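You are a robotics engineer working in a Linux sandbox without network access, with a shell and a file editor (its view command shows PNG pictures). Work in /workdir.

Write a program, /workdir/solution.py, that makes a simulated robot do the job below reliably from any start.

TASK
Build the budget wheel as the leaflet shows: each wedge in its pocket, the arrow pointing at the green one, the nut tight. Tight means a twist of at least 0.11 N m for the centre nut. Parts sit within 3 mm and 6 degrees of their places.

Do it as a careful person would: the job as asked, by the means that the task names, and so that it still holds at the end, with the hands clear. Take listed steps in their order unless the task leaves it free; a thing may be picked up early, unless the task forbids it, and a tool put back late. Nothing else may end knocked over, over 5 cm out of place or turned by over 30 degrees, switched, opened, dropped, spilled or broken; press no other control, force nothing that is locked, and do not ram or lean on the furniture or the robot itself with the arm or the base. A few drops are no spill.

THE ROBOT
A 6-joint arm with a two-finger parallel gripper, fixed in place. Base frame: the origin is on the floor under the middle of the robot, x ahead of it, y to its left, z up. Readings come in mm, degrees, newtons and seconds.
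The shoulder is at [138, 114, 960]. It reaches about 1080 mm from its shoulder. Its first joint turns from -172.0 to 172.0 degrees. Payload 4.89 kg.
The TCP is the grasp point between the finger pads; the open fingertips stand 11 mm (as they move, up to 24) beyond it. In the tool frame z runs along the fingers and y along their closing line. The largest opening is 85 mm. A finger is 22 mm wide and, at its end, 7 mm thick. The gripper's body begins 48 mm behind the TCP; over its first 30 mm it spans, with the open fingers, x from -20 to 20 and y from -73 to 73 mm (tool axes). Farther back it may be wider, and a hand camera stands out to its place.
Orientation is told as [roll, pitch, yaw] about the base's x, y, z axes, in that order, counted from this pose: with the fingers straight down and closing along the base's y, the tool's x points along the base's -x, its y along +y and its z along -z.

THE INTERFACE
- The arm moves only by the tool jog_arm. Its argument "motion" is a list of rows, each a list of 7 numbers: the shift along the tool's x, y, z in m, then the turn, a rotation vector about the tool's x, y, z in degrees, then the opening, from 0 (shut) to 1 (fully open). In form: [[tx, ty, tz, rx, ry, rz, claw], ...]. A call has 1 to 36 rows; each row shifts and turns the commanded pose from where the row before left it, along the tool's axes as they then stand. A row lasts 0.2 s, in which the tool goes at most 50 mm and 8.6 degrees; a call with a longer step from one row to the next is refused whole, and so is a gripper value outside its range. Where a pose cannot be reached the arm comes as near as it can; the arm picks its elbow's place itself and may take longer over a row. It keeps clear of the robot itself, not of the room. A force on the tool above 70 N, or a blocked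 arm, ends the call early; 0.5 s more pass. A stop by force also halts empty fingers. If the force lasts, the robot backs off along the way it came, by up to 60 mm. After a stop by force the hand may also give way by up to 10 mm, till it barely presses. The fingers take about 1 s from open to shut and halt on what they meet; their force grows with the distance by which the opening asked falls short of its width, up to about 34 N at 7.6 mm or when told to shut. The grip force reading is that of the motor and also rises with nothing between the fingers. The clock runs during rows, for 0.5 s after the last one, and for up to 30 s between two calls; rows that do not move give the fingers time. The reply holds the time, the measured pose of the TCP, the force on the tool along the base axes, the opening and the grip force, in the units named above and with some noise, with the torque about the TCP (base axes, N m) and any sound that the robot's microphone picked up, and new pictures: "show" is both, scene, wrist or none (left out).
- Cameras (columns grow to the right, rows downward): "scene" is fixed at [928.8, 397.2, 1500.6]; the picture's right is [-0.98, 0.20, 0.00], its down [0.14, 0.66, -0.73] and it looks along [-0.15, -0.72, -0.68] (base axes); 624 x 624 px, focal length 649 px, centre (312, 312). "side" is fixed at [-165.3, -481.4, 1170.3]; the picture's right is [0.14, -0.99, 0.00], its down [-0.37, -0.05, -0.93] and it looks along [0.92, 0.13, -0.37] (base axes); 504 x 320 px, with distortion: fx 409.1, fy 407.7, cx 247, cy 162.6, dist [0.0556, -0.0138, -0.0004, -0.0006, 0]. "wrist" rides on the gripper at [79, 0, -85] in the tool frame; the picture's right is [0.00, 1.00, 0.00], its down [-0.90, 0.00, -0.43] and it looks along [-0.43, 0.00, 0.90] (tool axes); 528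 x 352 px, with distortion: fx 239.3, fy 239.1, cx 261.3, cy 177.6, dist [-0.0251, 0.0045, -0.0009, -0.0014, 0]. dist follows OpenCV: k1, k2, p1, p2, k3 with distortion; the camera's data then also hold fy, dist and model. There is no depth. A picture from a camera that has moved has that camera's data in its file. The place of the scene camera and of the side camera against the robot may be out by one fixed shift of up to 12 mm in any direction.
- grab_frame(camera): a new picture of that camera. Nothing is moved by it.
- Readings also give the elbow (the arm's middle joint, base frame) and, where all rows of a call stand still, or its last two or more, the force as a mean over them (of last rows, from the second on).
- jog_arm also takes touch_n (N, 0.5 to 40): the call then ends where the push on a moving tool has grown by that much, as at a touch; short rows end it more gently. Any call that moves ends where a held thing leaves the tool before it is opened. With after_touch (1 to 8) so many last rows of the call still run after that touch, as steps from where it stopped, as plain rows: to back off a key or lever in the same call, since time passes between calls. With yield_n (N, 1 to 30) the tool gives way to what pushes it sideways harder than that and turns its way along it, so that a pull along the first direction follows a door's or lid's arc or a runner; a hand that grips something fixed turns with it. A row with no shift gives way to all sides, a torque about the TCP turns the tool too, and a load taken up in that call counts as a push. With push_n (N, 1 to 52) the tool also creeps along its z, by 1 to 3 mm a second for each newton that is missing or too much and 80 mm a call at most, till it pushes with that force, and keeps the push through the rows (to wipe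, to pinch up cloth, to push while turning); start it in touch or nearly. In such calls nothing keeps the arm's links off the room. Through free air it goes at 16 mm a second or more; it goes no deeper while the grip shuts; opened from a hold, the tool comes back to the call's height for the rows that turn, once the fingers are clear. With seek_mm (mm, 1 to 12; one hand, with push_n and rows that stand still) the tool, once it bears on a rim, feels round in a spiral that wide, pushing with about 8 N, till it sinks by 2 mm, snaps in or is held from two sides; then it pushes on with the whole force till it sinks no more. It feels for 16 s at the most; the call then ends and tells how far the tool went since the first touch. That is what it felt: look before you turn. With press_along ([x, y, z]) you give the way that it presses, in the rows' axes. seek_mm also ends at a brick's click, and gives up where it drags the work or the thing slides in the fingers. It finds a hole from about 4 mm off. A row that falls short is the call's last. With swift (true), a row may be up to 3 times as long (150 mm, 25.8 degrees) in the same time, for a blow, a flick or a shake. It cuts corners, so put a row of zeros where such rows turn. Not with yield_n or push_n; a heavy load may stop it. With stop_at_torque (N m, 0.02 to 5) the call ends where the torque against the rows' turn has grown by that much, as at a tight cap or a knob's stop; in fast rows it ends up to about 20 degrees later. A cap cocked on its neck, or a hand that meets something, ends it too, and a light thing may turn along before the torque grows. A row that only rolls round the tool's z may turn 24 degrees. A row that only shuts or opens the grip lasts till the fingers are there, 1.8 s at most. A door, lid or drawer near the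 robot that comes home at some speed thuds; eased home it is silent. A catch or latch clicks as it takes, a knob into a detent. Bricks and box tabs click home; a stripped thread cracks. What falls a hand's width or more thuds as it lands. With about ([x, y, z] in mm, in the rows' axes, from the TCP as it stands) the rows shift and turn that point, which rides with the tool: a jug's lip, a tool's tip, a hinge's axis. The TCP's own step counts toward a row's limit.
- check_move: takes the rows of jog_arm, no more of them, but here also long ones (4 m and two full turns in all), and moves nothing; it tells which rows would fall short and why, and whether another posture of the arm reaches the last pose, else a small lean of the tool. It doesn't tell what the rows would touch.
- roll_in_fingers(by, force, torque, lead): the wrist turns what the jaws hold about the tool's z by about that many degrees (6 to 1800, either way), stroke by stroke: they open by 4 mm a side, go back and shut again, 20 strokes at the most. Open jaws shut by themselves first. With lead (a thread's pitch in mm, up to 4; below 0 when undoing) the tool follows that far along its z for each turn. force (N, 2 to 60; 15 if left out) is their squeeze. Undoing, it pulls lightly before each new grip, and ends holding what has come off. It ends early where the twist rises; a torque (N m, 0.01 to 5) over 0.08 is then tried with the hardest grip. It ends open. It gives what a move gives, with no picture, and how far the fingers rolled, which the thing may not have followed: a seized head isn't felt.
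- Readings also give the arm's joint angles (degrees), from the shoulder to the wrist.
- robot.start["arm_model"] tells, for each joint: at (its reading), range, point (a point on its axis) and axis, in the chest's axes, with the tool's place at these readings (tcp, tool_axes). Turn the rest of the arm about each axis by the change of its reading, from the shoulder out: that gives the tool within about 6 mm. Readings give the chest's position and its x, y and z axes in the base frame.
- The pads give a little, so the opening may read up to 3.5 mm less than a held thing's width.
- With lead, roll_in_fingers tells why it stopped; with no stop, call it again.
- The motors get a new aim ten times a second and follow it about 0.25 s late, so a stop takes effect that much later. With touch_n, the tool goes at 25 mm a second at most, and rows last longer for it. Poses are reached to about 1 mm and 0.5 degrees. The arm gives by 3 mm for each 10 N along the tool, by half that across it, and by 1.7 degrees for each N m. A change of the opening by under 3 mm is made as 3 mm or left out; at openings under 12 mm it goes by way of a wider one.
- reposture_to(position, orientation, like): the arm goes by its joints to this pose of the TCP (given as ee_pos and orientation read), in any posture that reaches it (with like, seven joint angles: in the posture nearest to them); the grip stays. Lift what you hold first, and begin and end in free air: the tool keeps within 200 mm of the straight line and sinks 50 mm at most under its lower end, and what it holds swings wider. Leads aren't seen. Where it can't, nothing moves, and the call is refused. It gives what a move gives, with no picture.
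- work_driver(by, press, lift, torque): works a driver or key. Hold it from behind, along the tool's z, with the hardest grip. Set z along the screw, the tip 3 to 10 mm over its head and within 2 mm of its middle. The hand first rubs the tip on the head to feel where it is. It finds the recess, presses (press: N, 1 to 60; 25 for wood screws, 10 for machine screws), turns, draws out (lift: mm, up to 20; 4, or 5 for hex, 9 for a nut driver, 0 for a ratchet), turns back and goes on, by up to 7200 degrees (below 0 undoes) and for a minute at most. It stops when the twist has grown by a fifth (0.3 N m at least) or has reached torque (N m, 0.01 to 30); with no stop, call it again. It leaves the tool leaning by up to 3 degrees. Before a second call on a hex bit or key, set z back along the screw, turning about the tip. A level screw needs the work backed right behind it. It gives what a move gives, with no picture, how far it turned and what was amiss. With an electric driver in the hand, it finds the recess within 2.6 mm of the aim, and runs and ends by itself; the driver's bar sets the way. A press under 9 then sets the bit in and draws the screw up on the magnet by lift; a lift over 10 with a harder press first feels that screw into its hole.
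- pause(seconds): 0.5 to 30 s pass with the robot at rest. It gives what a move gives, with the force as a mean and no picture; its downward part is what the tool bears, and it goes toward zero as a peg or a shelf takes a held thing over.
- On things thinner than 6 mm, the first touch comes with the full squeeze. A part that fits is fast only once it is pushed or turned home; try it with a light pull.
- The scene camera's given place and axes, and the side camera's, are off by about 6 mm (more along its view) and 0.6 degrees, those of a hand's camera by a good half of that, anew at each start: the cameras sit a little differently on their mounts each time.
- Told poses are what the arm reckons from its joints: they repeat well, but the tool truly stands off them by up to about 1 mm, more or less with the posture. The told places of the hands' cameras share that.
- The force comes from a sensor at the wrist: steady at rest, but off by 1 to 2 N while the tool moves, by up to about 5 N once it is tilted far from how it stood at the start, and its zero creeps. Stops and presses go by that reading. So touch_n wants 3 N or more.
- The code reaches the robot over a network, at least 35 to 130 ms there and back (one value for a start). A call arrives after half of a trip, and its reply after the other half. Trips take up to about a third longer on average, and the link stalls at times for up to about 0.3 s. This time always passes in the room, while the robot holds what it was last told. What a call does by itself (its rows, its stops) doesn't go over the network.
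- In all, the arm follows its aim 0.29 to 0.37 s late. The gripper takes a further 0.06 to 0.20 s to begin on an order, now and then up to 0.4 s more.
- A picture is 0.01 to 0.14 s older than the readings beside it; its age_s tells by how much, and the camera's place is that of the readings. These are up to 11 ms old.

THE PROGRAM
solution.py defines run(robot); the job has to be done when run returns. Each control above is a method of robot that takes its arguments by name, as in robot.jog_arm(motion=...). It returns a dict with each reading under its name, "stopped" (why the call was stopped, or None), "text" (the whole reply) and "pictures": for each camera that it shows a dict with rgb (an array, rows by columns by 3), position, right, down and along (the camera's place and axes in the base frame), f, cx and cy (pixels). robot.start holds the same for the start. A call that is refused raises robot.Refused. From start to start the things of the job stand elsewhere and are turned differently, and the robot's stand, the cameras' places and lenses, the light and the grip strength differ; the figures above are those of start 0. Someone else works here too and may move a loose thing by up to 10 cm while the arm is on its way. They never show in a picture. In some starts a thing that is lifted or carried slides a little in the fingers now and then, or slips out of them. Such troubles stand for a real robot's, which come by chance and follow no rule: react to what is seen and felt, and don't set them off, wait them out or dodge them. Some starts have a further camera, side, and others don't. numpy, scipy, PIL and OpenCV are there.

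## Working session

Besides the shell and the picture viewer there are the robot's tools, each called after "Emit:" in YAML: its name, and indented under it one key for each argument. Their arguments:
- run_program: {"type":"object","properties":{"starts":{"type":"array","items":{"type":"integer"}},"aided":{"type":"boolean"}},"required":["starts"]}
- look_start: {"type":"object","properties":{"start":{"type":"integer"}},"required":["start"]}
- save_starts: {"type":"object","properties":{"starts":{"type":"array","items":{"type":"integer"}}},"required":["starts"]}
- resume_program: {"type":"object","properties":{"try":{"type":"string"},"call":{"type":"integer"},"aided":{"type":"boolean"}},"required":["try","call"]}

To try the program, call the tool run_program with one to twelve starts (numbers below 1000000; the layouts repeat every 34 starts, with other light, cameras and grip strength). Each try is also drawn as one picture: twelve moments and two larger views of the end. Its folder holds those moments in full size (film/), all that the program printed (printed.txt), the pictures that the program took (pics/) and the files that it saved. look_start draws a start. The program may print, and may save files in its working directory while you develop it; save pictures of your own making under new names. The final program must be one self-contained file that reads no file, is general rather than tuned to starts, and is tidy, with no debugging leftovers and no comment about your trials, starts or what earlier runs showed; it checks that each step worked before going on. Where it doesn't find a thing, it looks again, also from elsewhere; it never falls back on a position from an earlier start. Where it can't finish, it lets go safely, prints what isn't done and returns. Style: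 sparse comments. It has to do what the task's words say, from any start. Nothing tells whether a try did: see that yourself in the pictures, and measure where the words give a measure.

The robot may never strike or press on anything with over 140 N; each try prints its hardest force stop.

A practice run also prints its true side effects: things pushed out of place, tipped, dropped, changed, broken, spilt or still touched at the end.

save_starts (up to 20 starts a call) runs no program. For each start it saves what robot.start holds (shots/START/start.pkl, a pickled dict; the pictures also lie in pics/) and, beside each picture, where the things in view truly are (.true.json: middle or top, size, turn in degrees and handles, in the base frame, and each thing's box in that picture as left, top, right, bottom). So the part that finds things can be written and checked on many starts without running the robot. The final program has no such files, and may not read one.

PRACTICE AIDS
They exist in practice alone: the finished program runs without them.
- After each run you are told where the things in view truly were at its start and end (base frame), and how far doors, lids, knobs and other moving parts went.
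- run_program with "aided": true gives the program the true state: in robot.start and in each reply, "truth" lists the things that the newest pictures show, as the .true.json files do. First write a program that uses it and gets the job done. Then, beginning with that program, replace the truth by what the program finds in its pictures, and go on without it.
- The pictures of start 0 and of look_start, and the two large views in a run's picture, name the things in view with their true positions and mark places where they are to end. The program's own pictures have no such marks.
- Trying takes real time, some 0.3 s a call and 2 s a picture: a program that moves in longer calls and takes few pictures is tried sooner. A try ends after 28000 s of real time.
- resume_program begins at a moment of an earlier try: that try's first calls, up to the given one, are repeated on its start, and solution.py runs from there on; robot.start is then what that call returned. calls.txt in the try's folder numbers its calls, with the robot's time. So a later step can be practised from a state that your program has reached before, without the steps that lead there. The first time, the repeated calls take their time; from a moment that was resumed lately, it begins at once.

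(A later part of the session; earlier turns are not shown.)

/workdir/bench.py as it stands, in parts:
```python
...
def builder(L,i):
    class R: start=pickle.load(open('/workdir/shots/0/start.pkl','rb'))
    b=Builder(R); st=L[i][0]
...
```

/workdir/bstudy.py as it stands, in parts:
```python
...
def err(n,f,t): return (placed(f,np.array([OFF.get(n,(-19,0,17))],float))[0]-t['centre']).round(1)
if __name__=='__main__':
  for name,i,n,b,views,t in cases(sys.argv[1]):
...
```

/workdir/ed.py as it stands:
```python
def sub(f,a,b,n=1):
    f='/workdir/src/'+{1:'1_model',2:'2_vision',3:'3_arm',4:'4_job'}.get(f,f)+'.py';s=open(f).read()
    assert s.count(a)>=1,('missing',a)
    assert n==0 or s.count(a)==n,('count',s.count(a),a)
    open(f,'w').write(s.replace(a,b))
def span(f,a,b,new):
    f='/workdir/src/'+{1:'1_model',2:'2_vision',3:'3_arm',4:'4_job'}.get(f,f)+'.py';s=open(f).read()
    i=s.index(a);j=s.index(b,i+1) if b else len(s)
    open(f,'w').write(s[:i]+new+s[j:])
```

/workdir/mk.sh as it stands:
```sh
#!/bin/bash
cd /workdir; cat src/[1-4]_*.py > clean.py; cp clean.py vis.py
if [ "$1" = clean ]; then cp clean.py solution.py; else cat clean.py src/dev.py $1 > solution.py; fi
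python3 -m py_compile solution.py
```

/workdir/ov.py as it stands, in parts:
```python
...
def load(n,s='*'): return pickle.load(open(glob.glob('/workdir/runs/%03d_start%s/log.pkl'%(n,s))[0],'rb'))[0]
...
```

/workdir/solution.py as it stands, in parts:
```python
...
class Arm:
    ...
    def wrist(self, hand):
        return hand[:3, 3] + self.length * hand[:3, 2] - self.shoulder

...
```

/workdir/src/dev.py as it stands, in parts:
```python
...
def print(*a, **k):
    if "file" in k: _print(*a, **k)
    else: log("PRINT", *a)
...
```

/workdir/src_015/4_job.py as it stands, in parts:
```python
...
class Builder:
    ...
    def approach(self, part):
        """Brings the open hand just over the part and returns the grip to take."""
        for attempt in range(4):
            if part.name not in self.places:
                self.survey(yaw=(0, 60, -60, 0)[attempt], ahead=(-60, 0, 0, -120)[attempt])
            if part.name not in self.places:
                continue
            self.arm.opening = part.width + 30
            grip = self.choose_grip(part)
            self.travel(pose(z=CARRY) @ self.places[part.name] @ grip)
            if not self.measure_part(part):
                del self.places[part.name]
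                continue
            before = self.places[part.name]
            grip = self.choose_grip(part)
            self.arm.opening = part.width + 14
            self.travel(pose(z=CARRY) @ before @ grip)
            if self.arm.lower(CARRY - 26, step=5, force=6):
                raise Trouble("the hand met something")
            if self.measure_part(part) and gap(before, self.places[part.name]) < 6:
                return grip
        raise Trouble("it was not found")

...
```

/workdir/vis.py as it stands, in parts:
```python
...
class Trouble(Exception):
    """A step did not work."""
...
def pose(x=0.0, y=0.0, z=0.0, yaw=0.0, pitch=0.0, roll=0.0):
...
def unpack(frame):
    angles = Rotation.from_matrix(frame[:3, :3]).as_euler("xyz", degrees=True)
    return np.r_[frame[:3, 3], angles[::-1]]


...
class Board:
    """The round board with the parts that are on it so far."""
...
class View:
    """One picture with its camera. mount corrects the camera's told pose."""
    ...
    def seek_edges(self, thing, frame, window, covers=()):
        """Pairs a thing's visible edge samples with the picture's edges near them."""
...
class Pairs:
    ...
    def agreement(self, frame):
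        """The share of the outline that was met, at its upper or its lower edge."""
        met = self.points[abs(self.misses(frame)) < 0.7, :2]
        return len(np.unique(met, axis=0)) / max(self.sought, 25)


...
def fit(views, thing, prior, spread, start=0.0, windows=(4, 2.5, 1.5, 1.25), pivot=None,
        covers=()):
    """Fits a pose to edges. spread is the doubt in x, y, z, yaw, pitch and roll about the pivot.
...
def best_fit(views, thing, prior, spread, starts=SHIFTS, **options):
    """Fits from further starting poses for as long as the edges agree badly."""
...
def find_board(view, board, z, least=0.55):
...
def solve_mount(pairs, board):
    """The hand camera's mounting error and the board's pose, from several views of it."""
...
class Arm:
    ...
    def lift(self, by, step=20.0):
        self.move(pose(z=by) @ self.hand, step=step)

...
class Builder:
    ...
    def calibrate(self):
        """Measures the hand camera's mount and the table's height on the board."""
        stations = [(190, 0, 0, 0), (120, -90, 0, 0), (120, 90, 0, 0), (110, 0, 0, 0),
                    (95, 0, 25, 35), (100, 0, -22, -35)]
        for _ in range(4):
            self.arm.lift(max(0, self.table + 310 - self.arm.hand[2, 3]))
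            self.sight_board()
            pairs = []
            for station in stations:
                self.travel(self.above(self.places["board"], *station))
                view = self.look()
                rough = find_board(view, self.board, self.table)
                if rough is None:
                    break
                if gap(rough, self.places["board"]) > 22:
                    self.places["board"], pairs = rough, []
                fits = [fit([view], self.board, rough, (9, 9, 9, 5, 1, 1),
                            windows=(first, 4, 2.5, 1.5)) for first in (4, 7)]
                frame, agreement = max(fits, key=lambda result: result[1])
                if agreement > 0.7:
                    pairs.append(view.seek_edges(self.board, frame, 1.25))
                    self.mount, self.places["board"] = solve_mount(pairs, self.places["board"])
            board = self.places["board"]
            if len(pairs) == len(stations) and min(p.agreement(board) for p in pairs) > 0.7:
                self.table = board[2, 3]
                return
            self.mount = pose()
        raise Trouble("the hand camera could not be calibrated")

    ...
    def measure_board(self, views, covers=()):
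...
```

Emit:
run_program:
  starts: [955099,535893,279794,950865,182156,256620,790465,789919,597611,243166,323603,103979]

```text
start 955099: the program ran to its end; ended at 815 s after 325 calls; force stops 0; side effects: none; picture: runs/027_start955099/film.png
truly, at the start (base frame, mm): round budget board middle [586.0, -480.0, 772.0], turned 138.0 degrees; blue wedge middle [492.0, -689.0, 757.0], turned -45.0 degrees; orange wedge middle [676.0, -222.0, 757.0], turned 42.0 degrees; purple wedge middle [286.0, -511.0, 757.0], turned 34.0 degrees; green wedge middle [321.0, -668.0, 757.0], turned -35.0 degrees; red wedge middle [711.0, -102.0, 757.0], turned 32.0 degrees; teal wedge middle [461.0, -607.0, 757.0], turned -135.0 degrees; yellow wedge middle [562.0, -188.0, 757.0], turned 36.0 degrees; pink wedge middle [230.0, -609.0, 757.0], turned -36.0 degrees; hub disc middle [796.0, -23.0, 745.0], turned -138.0 degrees; pointer arrow middle [394.0, -565.0, 745.0], turned -39.0 degrees; centre nut middle [687.0, -596.0, 748.0], turned -42.0 degrees
truly, at the end (base frame, mm): round budget board middle [586.0, -480.0, 772.0], turned 139.0 degrees; blue wedge middle [635.0, -509.0, 775.0], turned -31.0 degrees; orange wedge middle [623.0, -437.0, 775.0], turned 48.0 degrees; purple wedge middle [581.0, -424.0, 775.0], turned 95.0 degrees; green wedge middle [543.0, -443.0, 775.0], turned 139.0 degrees; red wedge middle [530.0, -485.0, 775.0], turned -175.0 degrees; teal wedge middle [543.0, -517.0, 775.0], turned -139.0 degrees; yellow wedge middle [565.0, -532.0, 775.0], turned -112.0 degrees; pink wedge middle [586.0, -536.0, 775.0], turned -90.0 degrees; hub disc middle [586.0, -480.0, 777.0], turned 173.0 degrees; pointer arrow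 middle [575.0, -471.0, 787.0], turned 139.0 degrees; centre nut middle [586.0, -480.0, 800.0], turned -39.0 degrees; wheel leaflet middle [920.0, -313.0, 873.0], turned -135.0 degrees; third window handle middle [873.0, -581.0, 1277.0], turned to 0.0 degrees (shut 0.0, open 90.0)
truly, parts that move: third window handle turns from 0 (shut) to 90 (open) degrees: 0 at the start, 0 to 0 on the way, 0 at the end
The wheel is built and its nut is tight.

start 535893: the program ran to its end; ended at 798 s after 297 calls; force stops 0; side effects: none; picture: runs/027_start535893/film.png
truly, at the start (base frame, mm): round budget board middle [604.0, -319.0, 772.0], turned -139.0 degrees; blue wedge middle [518.0, -693.0, 757.0], turned -150.0 degrees; orange wedge middle [764.0, -168.0, 757.0], turned 61.0 degrees; purple wedge middle [430.0, -409.0, 757.0], turned -48.0 degrees; green wedge middle [375.0, -536.0, 757.0], turned -76.0 degrees; red wedge middle [847.0, -21.0, 757.0], turned 60.0 degrees; teal wedge middle [569.0, -535.0, 757.0], turned 112.0 degrees; yellow wedge middle [688.0, -81.0, 757.0], turned -106.0 degrees; pink wedge middle [273.0, -478.0, 757.0], turned -113.0 degrees; hub disc middle [958.0, -68.0, 745.0], turned -73.0 degrees; pointer arrow middle [506.0, -463.0, 745.0], turned -141.0 degrees; centre nut middle [665.0, -473.0, 748.0], turned -6.0 degrees
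truly, at the end (base frame, mm): round budget board middle [604.0, -318.0, 772.0], turned -139.0 degrees; blue wedge middle [638.0, -274.0, 775.0], turned 53.0 degrees; orange wedge middle [567.0, -277.0, 775.0], turned 132.0 degrees; purple wedge middle [548.0, -317.0, 775.0], turned 178.0 degrees; green wedge middle [561.0, -356.0, 775.0], turned -138.0 degrees; red wedge middle [602.0, -375.0, 775.0], turned -91.0 degrees; teal wedge middle [636.0, -365.0, 775.0], turned -56.0 degrees; yellow wedge middle [654.0, -346.0, 775.0], turned -29.0 degrees; pink wedge middle [660.0, -326.0, 775.0], turned -7.0 degrees; hub disc middle [604.0, -318.0, 777.0], turned -106.0 degrees; pointer arrow middle [594.0, -328.0, 787.0], turned -138.0 degrees; centre nut middle [604.0, -318.0, 800.0], turned -3.0 degrees; wheel leaflet middle [996.0, -246.0, 873.0], turned -135.0 degrees
truly, parts that move: third window handle turns from 0 (shut) to 90 (open) degrees: 0 at the start, 0 to 0 on the way, 0 at the end
The wheel is built and its nut is tight.

start 279794: the program ran to its end; ended at 937 s after 365 calls; force stops 0; side effects: none; picture: runs/027_start279794/film.png
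truly, at the start (base frame, mm): round budget board middle [528.0, -403.0, 772.0], turned -143.0 degrees; blue wedge middle [464.0, -728.0, 757.0], turned 153.0 degrees; orange wedge middle [647.0, -255.0, 757.0], turned 48.0 degrees; purple wedge middle [255.0, -448.0, 757.0], turned -70.0 degrees; green wedge middle [281.0, -621.0, 757.0], turned 49.0 degrees; red wedge middle [778.0, -35.0, 757.0], turned -61.0 degrees; teal wedge middle [434.0, -581.0, 757.0], turned -111.0 degrees; yellow wedge middle [569.0, -183.0, 757.0], turned -9.0 degrees; pink wedge middle [170.0, -532.0, 757.0], turned -147.0 degrees; hub disc middle [721.0, -134.0, 745.0], turned 93.0 degrees; pointer arrow middle [344.0, -502.0, 745.0], turned 114.0 degrees; centre nut middle [698.0, -492.0, 748.0], turned 12.0 degrees
truly, at the end (base frame, mm): round budget board middle [529.0, -402.0, 772.0], turned -143.0 degrees; blue wedge middle [566.0, -360.0, 775.0], turned 48.0 degrees; orange wedge middle [494.0, -358.0, 775.0], turned 127.0 degrees; purple wedge middle [472.0, -396.0, 775.0], turned 174.0 degrees; green wedge middle [484.0, -436.0, 775.0], turned -142.0 degrees; red wedge middle [523.0, -458.0, 775.0], turned -96.0 degrees; teal wedge middle [557.0, -450.0, 775.0], turned -60.0 degrees; yellow wedge middle [576.0, -433.0, 775.0], turned -33.0 degrees; pink wedge middle [584.0, -413.0, 775.0], turned -11.0 degrees; hub disc middle [529.0, -403.0, 777.0], turned 68.0 degrees; pointer arrow middle [518.0, -411.0, 787.0], turned -142.0 degrees; centre nut middle [529.0, -402.0, 800.0], turned 13.0 degrees; wheel leaflet middle [894.0, -278.0, 873.0], turned -135.0 degrees
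truly, parts that move: third window handle turns from 0 (shut) to 90 (open) degrees: 0 at the start, 0 to 0 on the way, 0 at the end
purple: it slipped out of the fingers
red: it slipped out of the fingers
The wheel is built and its nut is tight.

start 950865: the program ran to its end; ended at 845 s after 360 calls; force stops 0; side effects: none; picture: runs/027_start950865/film.png
truly, at the start (base frame, mm): round budget board middle [718.0, -311.0, 772.0], turned -137.0 degrees; blue wedge middle [635.0, -680.0, 757.0], turned -157.0 degrees; orange wedge middle [861.0, -178.0, 757.0], turned -134.0 degrees; purple wedge middle [499.0, -338.0, 757.0], turned -13.0 degrees; green wedge middle [518.0, -565.0, 757.0], turned 95.0 degrees; red wedge middle [1007.0, 51.0, 757.0], turned 179.0 degrees; teal wedge middle [666.0, -523.0, 757.0], turned -104.0 degrees; yellow wedge middle [830.0, -49.0, 757.0], turned -12.0 degrees; pink wedge middle [415.0, -461.0, 757.0], turned -141.0 degrees; hub disc middle [931.0, -101.0, 745.0], turned 178.0 degrees; pointer arrow middle [562.0, -448.0, 745.0], turned -129.0 degrees; centre nut middle [776.0, -558.0, 748.0], turned -11.0 degrees
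truly, at the end (base frame, mm): round budget board middle [718.0, -310.0, 772.0], turned -137.0 degrees; blue wedge middle [752.0, -265.0, 775.0], turned 54.0 degrees; orange wedge middle [680.0, -269.0, 775.0], turned 133.0 degrees; purple wedge middle [662.0, -311.0, 775.0], turned -180.0 degrees; green wedge middle [677.0, -350.0, 775.0], turned -137.0 degrees; red wedge middle [718.0, -367.0, 775.0], turned -90.0 degrees; teal wedge middle [751.0, -356.0, 775.0], turned -54.0 degrees; yellow wedge middle [768.0, -336.0, 775.0], turned -27.0 degrees; pink wedge middle [775.0, -316.0, 775.0], turned -5.0 degrees; hub disc middle [718.0, -311.0, 777.0], turned 159.0 degrees; pointer arrow middle [708.0, -320.0, 787.0], turned -136.0 degrees; centre nut middle [718.0, -310.0, 800.0], turned -87.0 degrees; wheel leaflet middle [1091.0, -204.0, 873.0], turned -137.0 degrees
nut: it slipped out of the fingers
The wheel is built and its nut is tight.

start 182156: the program ran to its end; ended at 812 s after 324 calls; force stops 0; side effects: none; picture: runs/027_start182156/film.png
truly, at the start (base frame, mm): round budget board middle [637.0, -424.0, 772.0], turned -135.0 degrees; blue wedge middle [598.0, -678.0, 757.0], turned 140.0 degrees; orange wedge middle [769.0, -256.0, 757.0], turned -129.0 degrees; purple wedge middle [424.0, -459.0, 757.0], turned 156.0 degrees; green wedge middle [436.0, -661.0, 757.0], turned 121.0 degrees; red wedge middle [837.0, -86.0, 757.0], turned 24.0 degrees; teal wedge middle [538.0, -603.0, 757.0], turned -140.0 degrees; yellow wedge middle [670.0, -208.0, 757.0], turned 48.0 degrees; pink wedge middle [339.0, -536.0, 757.0], turned -158.0 degrees; hub disc middle [897.0, -184.0, 745.0], turned 95.0 degrees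; pointer arrow middle [498.0, -523.0, 745.0], turned 55.0 degrees; centre nut middle [705.0, -583.0, 748.0], turned -163.0 degrees
truly, at the end (base frame, mm): round budget board middle [637.0, -423.0, 772.0], turned -135.0 degrees; blue wedge middle [668.0, -377.0, 775.0], turned 56.0 degrees; orange wedge middle [596.0, -384.0, 775.0], turned 135.0 degrees; purple wedge middle [580.0, -425.0, 775.0], turned -178.0 degrees; green wedge middle [597.0, -463.0, 775.0], turned -135.0 degrees; red wedge middle [639.0, -479.0, 775.0], turned -88.0 degrees; teal wedge middle [671.0, -467.0, 775.0], turned -52.0 degrees; yellow wedge middle [688.0, -447.0, 775.0], turned -25.0 degrees; pink wedge middle [692.0, -427.0, 775.0], turned -3.0 degrees; hub disc middle [637.0, -423.0, 777.0], turned 68.0 degrees; pointer arrow middle [626.0, -433.0, 787.0], turned -135.0 degrees; centre nut middle [637.0, -423.0, 800.0], turned -131.0 degrees; wheel leaflet middle [1000.0, -313.0, 873.0], turned -135.0 degrees
truly, parts that move: third window handle turns from 0 (shut) to 90 (open) degrees: 0 at the start, 0 to 0 on the way, 0 at the end
green: it slipped out of the fingers
The wheel is built and its nut is tight.

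start 256620: the program ran to its end; ended at 831 s after 342 calls; force stops 0; side effects: none; picture: runs/027_start256620/film.png
truly, at the start (base frame, mm): round budget board middle [577.0, -315.0, 772.0], turned -138.0 degrees; blue wedge middle [489.0, -678.0, 757.0], turned -154.0 degrees; orange wedge middle [766.0, -133.0, 757.0], turned -140.0 degrees; purple wedge middle [369.0, -368.0, 757.0], turned -169.0 degrees; green wedge middle [336.0, -518.0, 757.0], turned -168.0 degrees; red wedge middle [872.0, 100.0, 757.0], turned -140.0 degrees; teal wedge middle [584.0, -576.0, 757.0], turned -64.0 degrees; yellow wedge middle [672.0, -61.0, 757.0], turned 54.0 degrees; pink wedge middle [213.0, -460.0, 757.0], turned 17.0 degrees; hub disc middle [814.0, -43.0, 745.0], turned 137.0 degrees; pointer arrow middle [459.0, -449.0, 745.0], turned -159.0 degrees; centre nut middle [705.0, -466.0, 748.0], turned 110.0 degrees
truly, at the end (base frame, mm): round budget board middle [576.0, -315.0, 772.0], turned -138.0 degrees; blue wedge middle [611.0, -270.0, 775.0], turned 53.0 degrees; orange wedge middle [538.0, -272.0, 775.0], turned 132.0 degrees; purple wedge middle [520.0, -313.0, 775.0], turned 179.0 degrees; green wedge middle [534.0, -352.0, 775.0], turned -138.0 degrees; red wedge middle [574.0, -371.0, 775.0], turned -92.0 degrees; teal wedge middle [608.0, -361.0, 775.0], turned -55.0 degrees; yellow wedge middle [626.0, -341.0, 775.0], turned -29.0 degrees; pink wedge middle [632.0, -321.0, 775.0], turned -7.0 degrees; hub disc middle [576.0, -315.0, 777.0], turned 102.0 degrees; pointer arrow middle [565.0, -324.0, 787.0], turned -139.0 degrees; centre nut middle [576.0, -315.0, 800.0], turned 107.0 degrees; wheel leaflet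 middle [943.0, -201.0, 873.0], turned -135.0 degrees
truly, parts that move: third window handle turns from 0 (shut) to 90 (open) degrees: 0 at the start, 0 to 0 on the way, 0 at the end
The wheel is built and its nut is tight.

start 790465: the program ran to its end; ended at 828 s after 339 calls; force stops 0; side effects: none; picture: runs/027_start790465/film.png
truly, at the start (base frame, mm): round budget board middle [671.0, -358.0, 772.0], turned -41.0 degrees; blue wedge middle [568.0, -717.0, 757.0], turned -11.0 degrees; orange wedge middle [888.0, -152.0, 757.0], turned 153.0 degrees; purple wedge middle [422.0, -484.0, 757.0], turned 142.0 degrees; green wedge middle [456.0, -603.0, 757.0], turned 60.0 degrees; red wedge middle [856.0, -12.0, 757.0], turned 1.0 degrees; teal wedge middle [737.0, -593.0, 757.0], turned 37.0 degrees; yellow wedge middle [710.0, -121.0, 757.0], turned -83.0 degrees; pink wedge middle [353.0, -527.0, 757.0], turned 158.0 degrees; hub disc middle [1026.0, -55.0, 745.0], turned -172.0 degrees; pointer arrow middle [603.0, -521.0, 745.0], turned -173.0 degrees; centre nut middle [824.0, -506.0, 748.0], turned -45.0 degrees
truly, at the end (base frame, mm): round budget board middle [670.0, -358.0, 772.0], turned -41.0 degrees; blue wedge middle [622.0, -329.0, 775.0], turned 150.0 degrees; orange wedge middle [633.0, -401.0, 775.0], turned -131.0 degrees; purple wedge middle [676.0, -414.0, 775.0], turned -84.0 degrees; green wedge middle [713.0, -395.0, 775.0], turned -41.0 degrees; red wedge middle [726.0, -352.0, 775.0], turned 6.0 degrees; teal wedge middle [712.0, -320.0, 775.0], turned 42.0 degrees; yellow wedge middle [691.0, -305.0, 775.0], turned 69.0 degrees; pink wedge middle [670.0, -301.0, 775.0], turned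 90.0 degrees; hub disc middle [670.0, -358.0, 777.0], turned 153.0 degrees; pointer arrow middle [680.0, -368.0, 787.0], turned -45.0 degrees; centre nut middle [670.0, -358.0, 800.0], turned -59.0 degrees; wheel leaflet middle [1057.0, -262.0, 873.0], turned -134.0 degrees
truly, parts that move: third window handle turns from 0 (shut) to 90 (open) degrees: 0 at the start, 0 to 0 on the way, 0 at the end
The wheel is built and its nut is tight.

start 789919: the program ran to its end; ended at 905 s after 338 calls; force stops 0; side effects: none; picture: runs/027_start789919/film.png
truly, at the start (base frame, mm): round budget board middle [614.0, -346.0, 772.0], turned -135.0 degrees; blue wedge middle [469.0, -662.0, 757.0], turned -149.0 degrees; orange wedge middle [732.0, -197.0, 757.0], turned 49.0 degrees; purple wedge middle [434.0, -307.0, 757.0], turned -133.0 degrees; green wedge middle [328.0, -535.0, 757.0], turned -154.0 degrees; red wedge middle [770.0, -5.0, 757.0], turned 74.0 degrees; teal wedge middle [534.0, -525.0, 757.0], turned -149.0 degrees; yellow wedge middle [566.0, -170.0, 757.0], turned 77.0 degrees; pink wedge middle [336.0, -358.0, 757.0], turned -107.0 degrees; hub disc middle [631.0, -107.0, 745.0], turned 48.0 degrees; pointer arrow middle [427.0, -433.0, 745.0], turned -79.0 degrees; centre nut middle [609.0, -560.0, 748.0], turned -25.0 degrees
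truly, at the end (base frame, mm): round budget board middle [614.0, -346.0, 772.0], turned -135.0 degrees; blue wedge middle [646.0, -300.0, 775.0], turned 56.0 degrees; orange wedge middle [574.0, -306.0, 775.0], turned 135.0 degrees; purple wedge middle [558.0, -347.0, 775.0], turned -179.0 degrees; green wedge middle [574.0, -385.0, 775.0], turned -135.0 degrees; red wedge middle [616.0, -402.0, 775.0], turned -88.0 degrees; teal wedge middle [648.0, -390.0, 775.0], turned -52.0 degrees; yellow wedge middle [665.0, -370.0, 775.0], turned -26.0 degrees; pink wedge middle [670.0, -349.0, 775.0], turned -4.0 degrees; hub disc middle [614.0, -345.0, 777.0], turned 25.0 degrees; pointer arrow middle [604.0, -355.0, 787.0], turned -135.0 degrees; centre nut middle [614.0, -346.0, 800.0], turned -16.0 degrees; wheel leaflet middle [964.0, -208.0, 873.0], turned -135.0 degrees
truly, parts that move: third window handle turns from 0 (shut) to 90 (open) degrees: 0 at the start, 0 to 0 on the way, 0 at the end
green: it slipped out of the fingers
The wheel is built and its nut is tight.

start 597611: the program ran to its end; ended at 753 s after 306 calls; force stops 0; side effects: none; picture: runs/027_start597611/film.png
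truly, at the start (base frame, mm): round budget board middle [715.0, -371.0, 772.0], turned -133.0 degrees; blue wedge middle [605.0, -702.0, 757.0], turned -146.0 degrees; orange wedge middle [835.0, -221.0, 757.0], turned 154.0 degrees; purple wedge middle [482.0, -392.0, 757.0], turned -143.0 degrees; green wedge middle [425.0, -535.0, 757.0], turned 48.0 degrees; red wedge middle [850.0, -52.0, 757.0], turned -132.0 degrees; teal wedge middle [654.0, -585.0, 757.0], turned 165.0 degrees; yellow wedge middle [751.0, -119.0, 757.0], turned -26.0 degrees; pink wedge middle [321.0, -494.0, 757.0], turned -125.0 degrees; hub disc middle [999.0, -66.0, 745.0], turned 175.0 degrees; pointer arrow middle [552.0, -485.0, 745.0], turned -163.0 degrees; centre nut middle [790.0, -501.0, 748.0], turned 53.0 degrees
truly, at the end (base frame, mm): round budget board middle [714.0, -370.0, 772.0], turned -133.0 degrees; blue wedge middle [744.0, -323.0, 775.0], turned 58.0 degrees; orange wedge middle [673.0, -332.0, 775.0], turned 137.0 degrees; purple wedge middle [658.0, -374.0, 775.0], turned -176.0 degrees; green wedge middle [676.0, -411.0, 775.0], turned -133.0 degrees; red wedge middle [718.0, -427.0, 775.0], turned -86.0 degrees; teal wedge middle [750.0, -414.0, 775.0], turned -50.0 degrees; yellow wedge middle [766.0, -393.0, 775.0], turned -23.0 degrees; pink wedge middle [771.0, -372.0, 775.0], turned -2.0 degrees; hub disc middle [715.0, -371.0, 777.0], turned 145.0 degrees; pointer arrow middle [704.0, -380.0, 787.0], turned -133.0 degrees; centre nut middle [714.0, -370.0, 800.0], turned 53.0 degrees; wheel leaflet middle [1070.0, -243.0, 873.0], turned -135.0 degrees
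truly, parts that move: third window handle turns from 0 (shut) to 90 (open) degrees: 0 at the start, 0 to 0 on the way, 0 at the end
The wheel is built and its nut is tight.

start 243166: the program ran to its end; ended at 116 s after 64 calls; force stops 0; side effects: none; picture: runs/027_start243166/film.png
truly, at the start (base frame, mm): round budget board middle [676.0, -305.0, 772.0], turned -35.0 degrees; blue wedge middle [610.0, -672.0, 757.0], turned -41.0 degrees; orange wedge middle [860.0, -221.0, 757.0], turned 45.0 degrees; purple wedge middle [479.0, -391.0, 757.0], turned -148.0 degrees; green wedge middle [476.0, -588.0, 757.0], turned -160.0 degrees; red wedge middle [872.0, -12.0, 757.0], turned 120.0 degrees; teal wedge middle [705.0, -546.0, 757.0], turned -112.0 degrees; yellow wedge middle [772.0, -114.0, 757.0], turned 63.0 degrees; pink wedge middle [423.0, -504.0, 757.0], turned -122.0 degrees; hub disc middle [954.0, -124.0, 745.0], turned 118.0 degrees; pointer arrow middle [537.0, -475.0, 745.0], turned 22.0 degrees; centre nut middle [833.0, -414.0, 748.0], turned 74.0 degrees
truly, at the end (base frame, mm): round budget board middle [676.0, -305.0, 772.0], turned -35.0 degrees; blue wedge middle [610.0, -672.0, 757.0], turned -41.0 degrees; orange wedge middle [860.0, -221.0, 757.0], turned 45.0 degrees; purple wedge middle [479.0, -391.0, 757.0], turned -148.0 degrees; green wedge middle [476.0, -588.0, 757.0], turned -160.0 degrees; red wedge middle [872.0, -12.0, 757.0], turned 120.0 degrees; teal wedge middle [705.0, -546.0, 757.0], turned -112.0 degrees; yellow wedge middle [772.0, -114.0, 757.0], turned 63.0 degrees; pink wedge middle [423.0, -504.0, 757.0], turned -122.0 degrees; hub disc middle [954.0, -124.0,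 745.0], turned 118.0 degrees; pointer arrow middle [537.0, -475.0, 745.0], turned 22.0 degrees; centre nut middle [833.0, -414.0, 748.0], turned 74.0 degrees; wheel leaflet middle [1070.0, -243.0, 873.0], turned -135.0 degrees
Stopped: the hand camera could not be calibrated
Not fitted: blue, orange, purple, green, red, teal, yellow, pink, hub, arrow, nut

start 323603: the program ran to its end; ended at 805 s after 331 calls; force stops 0; side effects: none; picture: runs/027_start323603/film.png
truly, at the start (base frame, mm): round budget board middle [754.0, -323.0, 772.0], turned 134.0 degrees; blue wedge middle [649.0, -601.0, 757.0], turned 31.0 degrees; orange wedge middle [858.0, -158.0, 757.0], turned 44.0 degrees; purple wedge middle [453.0, -338.0, 757.0], turned 105.0 degrees; green wedge middle [462.0, -517.0, 757.0], turned 27.0 degrees; red wedge middle [949.0, 109.0, 757.0], turned -147.0 degrees; teal wedge middle [597.0, -467.0, 757.0], turned -134.0 degrees; yellow wedge middle [844.0, -31.0, 757.0], turned 37.0 degrees; pink wedge middle [398.0, -452.0, 757.0], turned -120.0 degrees; hub disc middle [997.0, -10.0, 745.0], turned 16.0 degrees; pointer arrow middle [533.0, -297.0, 745.0], turned -31.0 degrees; centre nut middle [691.0, -507.0, 748.0], turned -128.0 degrees
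truly, at the end (base frame, mm): round budget board middle [754.0, -323.0, 772.0], turned 133.0 degrees; blue wedge middle [800.0, -356.0, 775.0], turned -36.0 degrees; orange wedge middle [795.0, -284.0, 775.0], turned 43.0 degrees; purple wedge middle [754.0, -266.0, 775.0], turned 90.0 degrees; green wedge middle [716.0, -282.0, 775.0], turned 133.0 degrees; red wedge middle [697.0, -323.0, 775.0], turned -180.0 degrees; teal wedge middle [708.0, -356.0, 775.0], turned -144.0 degrees; yellow wedge middle [728.0, -373.0, 775.0], turned -117.0 degrees; pink wedge middle [748.0, -380.0, 775.0], turned -95.0 degrees; hub disc middle [754.0, -324.0, 777.0], turned -10.0 degrees; pointer arrow middle [744.0, -313.0, 787.0], turned 133.0 degrees; centre nut middle [754.0, -323.0, 800.0], turned -119.0 degrees; wheel leaflet middle [1070.0, -172.0, 873.0], turned -135.0 degrees; third window handle middle [1015.0, -440.0, 1277.0], turned to 0.0 degrees (shut 0.0, open 90.0)
truly, parts that move: third window handle turns from 0 (shut) to 90 (open) degrees: 0 at the start, 0 to 0 on the way, 0 at the end
The wheel is built and its nut is tight.

start 103979: the program ran to its end; ended at 825 s after 347 calls; force stops 0; side effects: none; picture: runs/027_start103979/film.png
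truly, at the start (base frame, mm): round budget board middle [644.0, -359.0, 772.0], turned -134.0 degrees; blue wedge middle [505.0, -706.0, 757.0], turned -162.0 degrees; orange wedge middle [789.0, -222.0, 757.0], turned 45.0 degrees; purple wedge middle [400.0, -408.0, 757.0], turned -73.0 degrees; green wedge middle [346.0, -553.0, 757.0], turned -111.0 degrees; red wedge middle [771.0, -39.0, 757.0], turned -130.0 degrees; teal wedge middle [540.0, -544.0, 757.0], turned -146.0 degrees; yellow wedge middle [675.0, -139.0, 757.0], turned -90.0 degrees; pink wedge middle [276.0, -484.0, 757.0], turned -144.0 degrees; hub disc middle [843.0, -140.0, 745.0], turned 42.0 degrees; pointer arrow middle [458.0, -500.0, 745.0], turned -172.0 degrees; centre nut middle [645.0, -555.0, 748.0], turned 139.0 degrees
truly, at the end (base frame, mm): round budget board middle [644.0, -358.0, 772.0], turned -134.0 degrees; blue wedge middle [674.0, -311.0, 775.0], turned 57.0 degrees; orange wedge middle [603.0, -319.0, 775.0], turned 136.0 degrees; purple wedge middle [587.0, -361.0, 775.0], turned -177.0 degrees; green wedge middle [604.0, -400.0, 775.0], turned -134.0 degrees; red wedge middle [646.0, -414.0, 775.0], turned -87.0 degrees; teal wedge middle [678.0, -402.0, 775.0], turned -51.0 degrees; yellow wedge middle [695.0, -382.0, 775.0], turned -24.0 degrees; pink wedge middle [700.0, -361.0, 775.0], turned -3.0 degrees; hub disc middle [644.0, -359.0, 777.0], turned 19.0 degrees; pointer arrow middle [634.0, -369.0, 787.0], turned -133.0 degrees; centre nut middle [644.0, -358.0, 800.0], turned 141.0 degrees; wheel leaflet middle [1000.0, -243.0, 873.0], turned -135.0 degrees
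pink: it slipped out of the fingers
The wheel is built and its nut is tight.
```

```bash
cd /workdir && cp solution.py good_027.py && cp -r src src_027 && ls runs/027_start243166/pics | head -20; cat runs/027_start243166/pics/$(ls runs/027_start243166/pics | grep wrist.json | head -1); ./py - <<'EOF'
from PIL import Image
import glob
fs=sorted(glob.glob('runs/027_start243166/pics/*wrist.png'))[:9]
W=Image.new('RGB',(3*528,3*352))
for i,f in enumerate(fs): W.paste(Image.open(f),(528*(i%3),352*(i//3)))
W.save('v/a.png');print(fs)
EOF
```

```text
000_scene.json
000_scene.png
000_side.json
000_side.png
000_wrist.json
000_wrist.png
002_scene.json
002_scene.png
004_wrist.json
004_wrist.png
007_wrist.json
007_wrist.png
009_wrist.json
009_wrist.png
012_wrist.json
012_wrist.png
014_wrist.json
014_wrist.png
017_wrist.json
017_wrist.png
{"position": [256.4, -425.3, 1098.8], "right": [-0.002, 1.0, -0.0004], "down": [0.9031, 0.002, 0.4293], "along": [0.4293, 0.0005, -0.9031], "f": 239.3, "cx": 261.3, "cy": 177.6, "fy": 239.1, "dist": [-0.0251, 0.0045, -0.0009, -0.0014, 0], "model": "radial", "age_s": 0.099}['runs/027_start243166/pics/000_wrist.png', 'runs/027_start243166/pics/004_wrist.png', 'runs/027_start243166/pics/007_wrist.png', 'runs/027_start243166/pics/009_wrist.png', 'runs/027_start243166/pics/012_wrist.png', 'runs/027_start243166/pics/014_wrist.png', 'runs/027_start243166/pics/017_wrist.png', 'runs/027_start243166/pics/019_wrist.png', 'runs/027_start243166/pics/024_wrist.png']
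```

View /workdir/v/a.png

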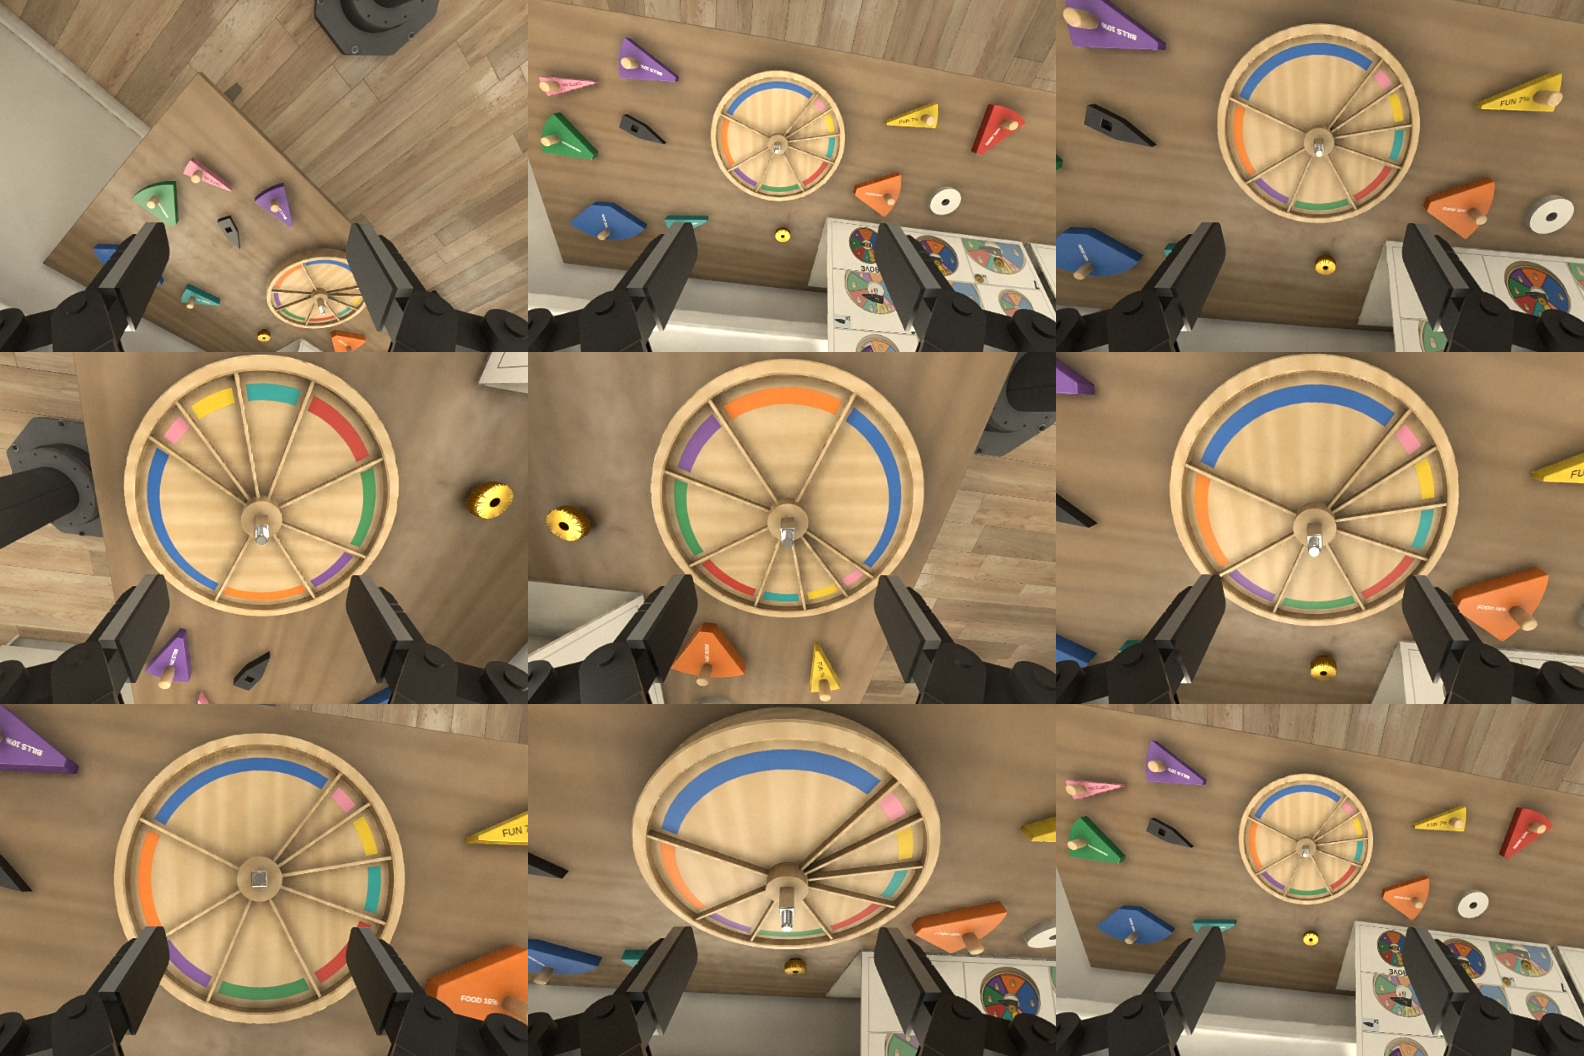

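```bash
cd /workdir && cat > cp.py <<'EOF'
from vis import *
import vis, json, glob, pickle
from PIL import Image
np.set_printoptions(precision=2,suppress=True,linewidth=200)
S0=pickle.load(open('/workdir/shots/0/start.pkl','rb'))
_v=View(S0,'wrist',pose()); CAM=inv(_v.hand)@_v.told
def reply(f,grip=85):
    d=json.load(open(f[:-4]+'.json')); d['rgb']=np.array(Image.open(f).convert('RGB'))
    T=pose(*d['position']); T[:3,:3]=Rotation.from_matrix(np.c_[d['right'],d['down'],d['along']]).as_matrix()
    h=unpack(T@inv(CAM))
    return dict(pictures={'wrist':d},ee_pos=list(h[:3]),orientation=list(h[3:][::-1]),grip_width=grip)
def pics(run): return sorted(glob.glob('/workdir/runs/%s/pics/*wrist.png'%run))
EOF
./py - <<'EOF'
from cp import *
fs=pics('027_start243166'); print([f[-13:-10] for f in fs])
B=Board()
for k in (2,9):
    mount=pose(); board=pose(676,-305,740,-35); pairs=[]
    for f in fs[k:k+6]:
        view=View(reply(f),'wrist',mount)
        rough=find_board(view,B,740)
        if rough is None: print('none'); continue
        fits=[fit([view],B,rough,(9,9,9,5,1,1),windows=(first,4,2.5,1.5)) for first in (4,7)]
        frame,a=max(fits,key=lambda r:r[1])
        print(unpack(rough),[round(x[1],2) for x in fits],unpack(frame))
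        if a>0.7:
            pairs.append(view.seek_edges(B,frame,1.25)); mount,board=solve_mount(pairs,board)
            print('    ',unpack(mount),unpack(board),[round(p.agreement(board),2) for p in pairs])
EOF
```

```text
['000', '004', '007', '009', '012', '014', '017', '019', '024', '027', '029', '032', '034', '037', '039', '044', '047', '049', '052', '054', '057', '059', '064', '067', '069', '072', '074', '077', '079']
[ 674.41 -307.26  740.    -35.4     0.      0.  ] [np.float64(0.96), np.float64(0.96)] [ 671.94 -305.54  748.55  -35.43    0.24   -0.08]
     [ 0.06 -0.73  1.63  0.03  0.08 -0.24] [ 673.12 -305.88  747.13  -35.45    0.      0.  ] [0.97]
[ 673.6  -305.89  740.    -35.36    0.      0.  ] [np.float64(0.53), np.float64(0.98)] [ 675.46 -302.99  747.38  -35.4     0.02   -0.11]
     [ 1.71  1.88  1.34 -0.01  0.11 -0.16] [ 675.67 -305.61  748.65  -35.37    0.      0.  ] [0.98, 0.98]
[ 678.41 -302.44  740.    -34.94    0.      0.  ] [np.float64(0.55), np.float64(0.54)] [ 680.27 -300.    736.18  -34.52    0.16    4.49]
[ 679.24 -308.46  740.    -35.64    0.      0.  ] [np.float64(0.53), np.float64(0.52)] [ 680.76 -309.32  735.01  -35.26   -0.13   -0.05]
[ 678.78 -308.09  740.    -35.82    0.      0.  ] [np.float64(0.59), np.float64(0.99)] [ 678.78 -307.9   747.7   -35.35    0.05   -0.07]
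     [ 1.51 -2.13  9.36 -0.09  0.17 -0.18] [ 675.65 -305.56  739.71  -35.28    0.      0.  ] [0.98, 0.98, 0.99]
[ 676.93 -305.94  740.    -35.62    0.      0.  ] [np.float64(0.95), np.float64(0.95)] [ 675.95 -305.77  739.81  -35.41   -0.05    0.01]
     [ 1.49 -2.28  8.96 -0.14  0.2  -0.25] [ 675.76 -305.54  740.13  -35.24    0.      0.  ] [0.98, 0.98, 0.99, 0.95]
[ 674.65 -307.09  740.    -35.39    0.      0.  ] [np.float64(0.96), np.float64(0.96)] [ 672.24 -305.44  748.68  -35.47    0.21   -0.16]
     [ 0.06 -0.73  1.62  0.05  0.12 -0.22] [ 673.49 -305.59  747.13  -35.46    0.      0.  ] [0.98]
[ 673.71 -305.78  740.    -35.67    0.      0.  ] [np.float64(0.53), np.float64(0.99)] [ 675.49 -303.21  747.36  -35.41   -0.03   -0.1 ]
     [ 1.54  1.62  1.19 -0.01  0.11 -0.15] [ 675.61 -305.44  748.63  -35.38    0.      0.  ] [0.98, 0.99]
[ 678.45 -302.92  740.    -34.51    0.      0.  ] [np.float64(0.53), np.float64(0.52)] [ 680.3  -300.47  736.28  -34.49   -0.06    4.38]
[ 678.87 -307.99  740.    -37.39    0.      0.  ] [np.float64(0.56), np.float64(0.55)] [ 680.29 -309.47  735.2   -35.29   -0.1    -0.06]
[ 678.04 -307.95  740.    -35.4     0.      0.  ] [np.float64(0.59), np.float64(1.0)] [ 678.18 -307.88  747.81  -35.35    0.07   -0.08]
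     [ 1.43 -1.91  8.55 -0.54  0.24 -0.17] [ 675.69 -305.53  740.49  -34.84    0.      0.  ] [0.98, 0.99, 1.0]
[ 677.18 -306.45  740.    -34.79    0.      0.  ] [np.float64(0.95), np.float64(0.95)] [ 676.09 -305.55  740.26  -35.02    0.     -0.26]
     [ 1.25 -2.03  8.28 -0.46  0.28 -0.22] [ 675.74 -305.5   740.67  -34.9     0.      0.  ] [0.98, 0.99, 1.0, 0.94]
```

```bash
cd /workdir && ./py - <<'EOF'
from ed import *
span(4,'''                fits = [fit([view], self.board, rough''','''                if agreement > 0.7:''','''                frame, agreement = best_fit([view], self.board, rough, (9, 9, 9, 5, 1, 1), depths,
                                            windows=(6, 4, 2.5, 1.5))
''')
sub(4,'''(100, 0, -22, -35)]
''','''(100, 0, -22, -35)]
        depths = [(0, 0, z, 0, 0, 0) for z in (0, 6, -6, 12, -12, 18, -18, 24, -24)]
''')
span(4,'''            if len(pairs) == len(stations) and min''','''        raise Trouble("the hand camera''','''            if min((pair.agreement(board) for pair in pairs), default=0) < 0.7:
                self.mount = pose()
            elif len(pairs) >= len(stations) - min(attempt, 1):
                self.table = board[2, 3]
                return
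''')
sub(4,'''        for _ in range(4):
            self.arm.lift(max(0, self.table + 310''','''        for attempt in range(4):
            self.arm.lift(max(0, self.table + 310''')
EOF
./mk.sh; nproc; cat > bcal.py <<'EOF'
from cp import *
import sys, multiprocessing as mp
def one(job):
    run,seed=job
    rng=np.random.default_rng(seed)
    fs=pics(run)
    R=[reply(f) for f in fs[:14]]
    k=next(i for i,r in enumerate(R) if i and abs(r['ee_pos'][2]-930)<6)
    err=pose(*rng.normal(size=6)*(4,4,7,.5,.5,.5))
    class Rob: start=S0
    b=Builder(Rob); it=[0]; rounds=[0]
    def V(r):
        r=dict(r); d=dict(r['pictures']['wrist']); T=pose(*d['position']); T[:3,:3]=np.c_[d['right'],d['down'],d['along']]; T=T@err
        d.update(position=T[:3,3],right=T[:3,0],down=T[:3,1],along=T[:3,2]); r['pictures']={'wrist':d}
        return View(r,'wrist',b.mount)
    def sight():
        it[0]=0; rounds[0]+=1; v=V(R[k-1]); b.places['board']=find_board(v,b.board,740); b.measure_board([v])
    def look(): it[0]+=1; return V(R[k+it[0]-1])
    b.sight_board=sight; b.look=look; b.travel=lambda *a:None; b.arm.lift=lambda *a:None
    try: b.calibrate(); ok='ok'
    except Trouble: ok='FAIL'
    return '%s %s %d table %.1f mount %s own %s'%(run,ok,rounds[0],b.table,unpack(b.mount).round(1),unpack(err@b.mount).round(1))
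if __name__=='__main__':
    runs=[d.split('/')[-1] for d in sorted(glob.glob('runs/02[07]_*')+glob.glob('runs/01[78]_*'))]
    with mp.Pool(4) as p:
        for l in p.imap(one,[(r,i) for i,r in enumerate(runs)]): print(l,flush=True)
EOF
OMP_NUM_THREADS=1 OPENBLAS_NUM_THREADS=1 timeout 560 ./py bcal.py | tr -s ' '
```

```text
2
017_start18 ok 1 table 739.9 mount [-0.4 3.8 -0.8 -0.3 0.4 -0.4] own [ 0.1 3.3 3.7 -0.2 0.1 -0.2]
017_start19 ok 1 table 739.5 mount [ 0.1 -6.2 2. 0.9 -0.7 -0.4] own [ 1.4 -2.9 4.3 0.3 -0.3 -0.2]
017_start20 ok 1 table 740.0 mount [ 0.3 5.3 -1.8 1. -0.8 -0.7] own [ 1.2 3.2 -4.7 -0.2 0.1 -0.1]
017_start22 ok 1 table 739.8 mount [-10.5 10.5 1.5 -0.3 0.4 -0.2] own [-2.3 0.3 4.3 -0.6 0.2 -0.3]
017_start23 FAIL 4 table 740.0 mount [0. 0. 0. 0. 0. 0.] own [-2.6 -0.7 11.6 0.3 -0.8 -0. ]
017_start24 ok 1 table 739.7 mount [ 1.6 2.5 1.2 -0. -0.7 -0.4] own [-1.6 -2.8 -0.6 0.2 -0.1 -0.3]
017_start25 FAIL 4 table 740.0 mount [0. 0. 0. 0. 0. 0.] own [ 4.2 7.1 -17.9 -0.1 0.5 0.7]
017_start26 ok 1 table 740.1 mount [ 1.4 -1.5 -2.5 0.6 0.3 0.6] own [ 1.4 -0.3 -4.4 0.1 0.1 0.1]
017_start27 ok 1 table 738.6 mount [ 5.3 -0.5 8.3 -0. 1. -0.3] own [-1.8 -5.9 -1.1 -0.2 -0.1 -0.4]
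017_start28 ok 2 table 739.2 mount [ 2.4 -0.3 15.9 -0.2 -0.7 0.3] own [-0.7 0.8 4.2 0.1 -0.1 0. ]
018_start10 ok 1 table 740.6 mount [ 7.6 4.8 4.4 -0.2 0.4 -0.2] own [ 3.1 1.9 -1.1 -0.1 0.3 -0.2]
018_start11 ok 1 table 739.9 mount [-1.2 -5.8 -8.6 0.5 0. 0.4] own [-1.1 -0.3 0. 0.2 -0.1 0.1]
018_start17 ok 1 table 739.8 mount [ -0.2 -11.1 -2.3 -0.4 -0.6 0.8] own [-0.2 -7. 3. -0. 0.2 0.2]
018_start25 ok 1 table 739.2 mount [-8. 12.9 2. -0.1 -0.6 -0.3] own [-0.7 0.6 8.8 -0. 0. -0.1]
018_start29 ok 1 table 739.6 mount [-0.4 1.2 10.7 1.9 0. -0.5] own [ 2.3 -2.8 -0.3 0.4 -0.2 0.1]
018_start30 ok 2 table 740.5 mount [ 4.3 1.7 -2.2 0.7 0.1 -0.1] own [-1.4 -2.1 0.5 0.5 0.4 0.3]
018_start31 ok 1 table 740.0 mount [ 1.5 -6.2 -6.8 -1.1 -0.8 0.4] own [-0.9 -3.7 0.5 -0.6 0.1 0.2]
018_start32 ok 1 table 740.2 mount [-3.1 -0.9 -2. 0.2 1.6 -0.3] own [ 1.3 0.5 -5.8 -0.4 0.7 -0.3]
018_start33 FAIL 4 table 740.0 mount [ 0.7 4.8 -10. 0.8 -0.9 -0.7] own [-1.2 0.3 -5.2 0.2 0.1 -0.2]
018_start7 ok 2 table 740.2 mount [ 2.4 -2.9 -5.7 0.3 -0. 0.5] own [ 0.9 1. -2.8 0. 0.3 -0.2]
020_start11236 ok 1 table 739.6 mount [ 0.6 -6.3 -11.4 0.3 -0.2 0.4] own [-0.8 -1.5 -1.6 0.5 -0. 0.1]
020_start20417 FAIL 4 table 740.0 mount [0. 0. 0. 0. 0. 0.] own [ 1.4 6. -12.5 0.8 -0. -0.4]
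020_start31562 ok 1 table 740.2 mount [ 3.5 4. 11.6 0.2 -0.8 1.1] own [-1.9 -0.6 2.4 -0.1 -0.1 0.3]
020_start3400 ok 1 table 740.2 mount [-3.4 -2.2 1.4 1.3 -0.3 1. ] own [-1.2 -1.2 1. 0.1 -0. -0.1]
020_start45879 ok 1 table 739.7 mount [-0.3 -2.8 10.9 -0.2 0.1 0.3] own [ 5.1 -1.4 2.8 -0.3 -0. 0.2]
020_start5104 ok 1 table 740.0 mount [-1.8 -0.3 4.2 1. 0.4 -1. ] own [-0.4 -0.3 0.5 -0.1 0.4 -0.5]
020_start60331 FAIL 4 table 740.0 mount [0. 0. 0. 0. 0. 0.] own [ -7.7 -12.1 8.1 0.8 0.7 -0.2]
020_start7010 FAIL 4 table 740.0 mount [-5.4 -6.4 -7.9 0.6 -0.6 -0. ] own [-0.5 -3.3 -1.1 0. -0.1 -0.1]
020_start77148 ok 1 table 740.1 mount [-0.1 0.3 4.3 0.2 -0.1 -0.8] own [-4.9 0.8 2.7 -0. 0. -0.3]
020_start9023 ok 1 table 740.0 mount [ 1.9 -2.3 7.2 -0.5 0.1 0.4] own [ 0.3 -2. 6. -0.6 0.1 0.3]
027_start103979 ok 1 table 740.3 mount [-5.1 -2.5 8.6 0.1 0.1 -1.2] own [ 1.2 0.3 1.8 -0. -0. -0.1]
027_start182156 ok 1 table 740.3 mount [ 3.8 -2.4 0.1 0.1 -0.2 -0.2] own [ 2.2 -1.4 4.3 -0.3 0.2 -0.1]
027_start243166 ok 1 table 740.1 mount [-2.2 -5.5 9. -0.5 0.6 0.7] own [ 1.4 -2.3 8.9 -0.2 0.2 -0.2]
027_start256620 ok 2 table 740.2 mount [ 1.3 1.7 -5.1 0.2 0.9 -0.7] own [ 3. -0.5 -0.9 0.3 0.1 -0.2]
027_start279794 FAIL 4 table 740.0 mount [0. 0. 0. 0. 0. 0.] own [-0.2 -5. 18. 0.2 0.3 -0.1]
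027_start323603 ok 1 table 739.8 mount [ 1.6 -6.7 -5.7 -0.4 -0.9 0.2] own [-3. -3.6 2.3 -0. -0.1 0.2]
027_start535893 ok 1 table 740.0 mount [ 4.3 -2.3 -6.2 0.1 -0.6 -0.1] own [-0.2 -3.5 -8.1 -0. -0. 0. ]
027_start597611 ok 1 table 739.5 mount [-7.5 4.8 13.2 0. -0.6 -0. ] own [-3.8 2.8 4. 0.3 -0.1 0.2]
027_start789919 ok 1 table 740.4 mount [-3.8 -1.2 0.6 0.1 -0.4 -0.8] own [ 2. -0.7 2.5 0.5 -0.2 -0.1]
027_start790465 ok 1 table 740.6 mount [-4.1 -1.4 -5.2 0.2 0.6 -0.4] own [-4. -0.2 -3.9 -0.2 0.1 -0.2]
027_start950865 ok 1 table 740.3 mount [ 2. 1.7 -0.3 -0.2 0.5 0.3] own [-2.5 -2.6 -5.6 0.2 -0. -0.2]
027_start955099 FAIL 4 table 740.0 mount [ 5.9 4.7 -7.8 0.8 0.7 -0.4] own [ 1.1 5.8 -7.8 1.1 -0. 0.1]
```

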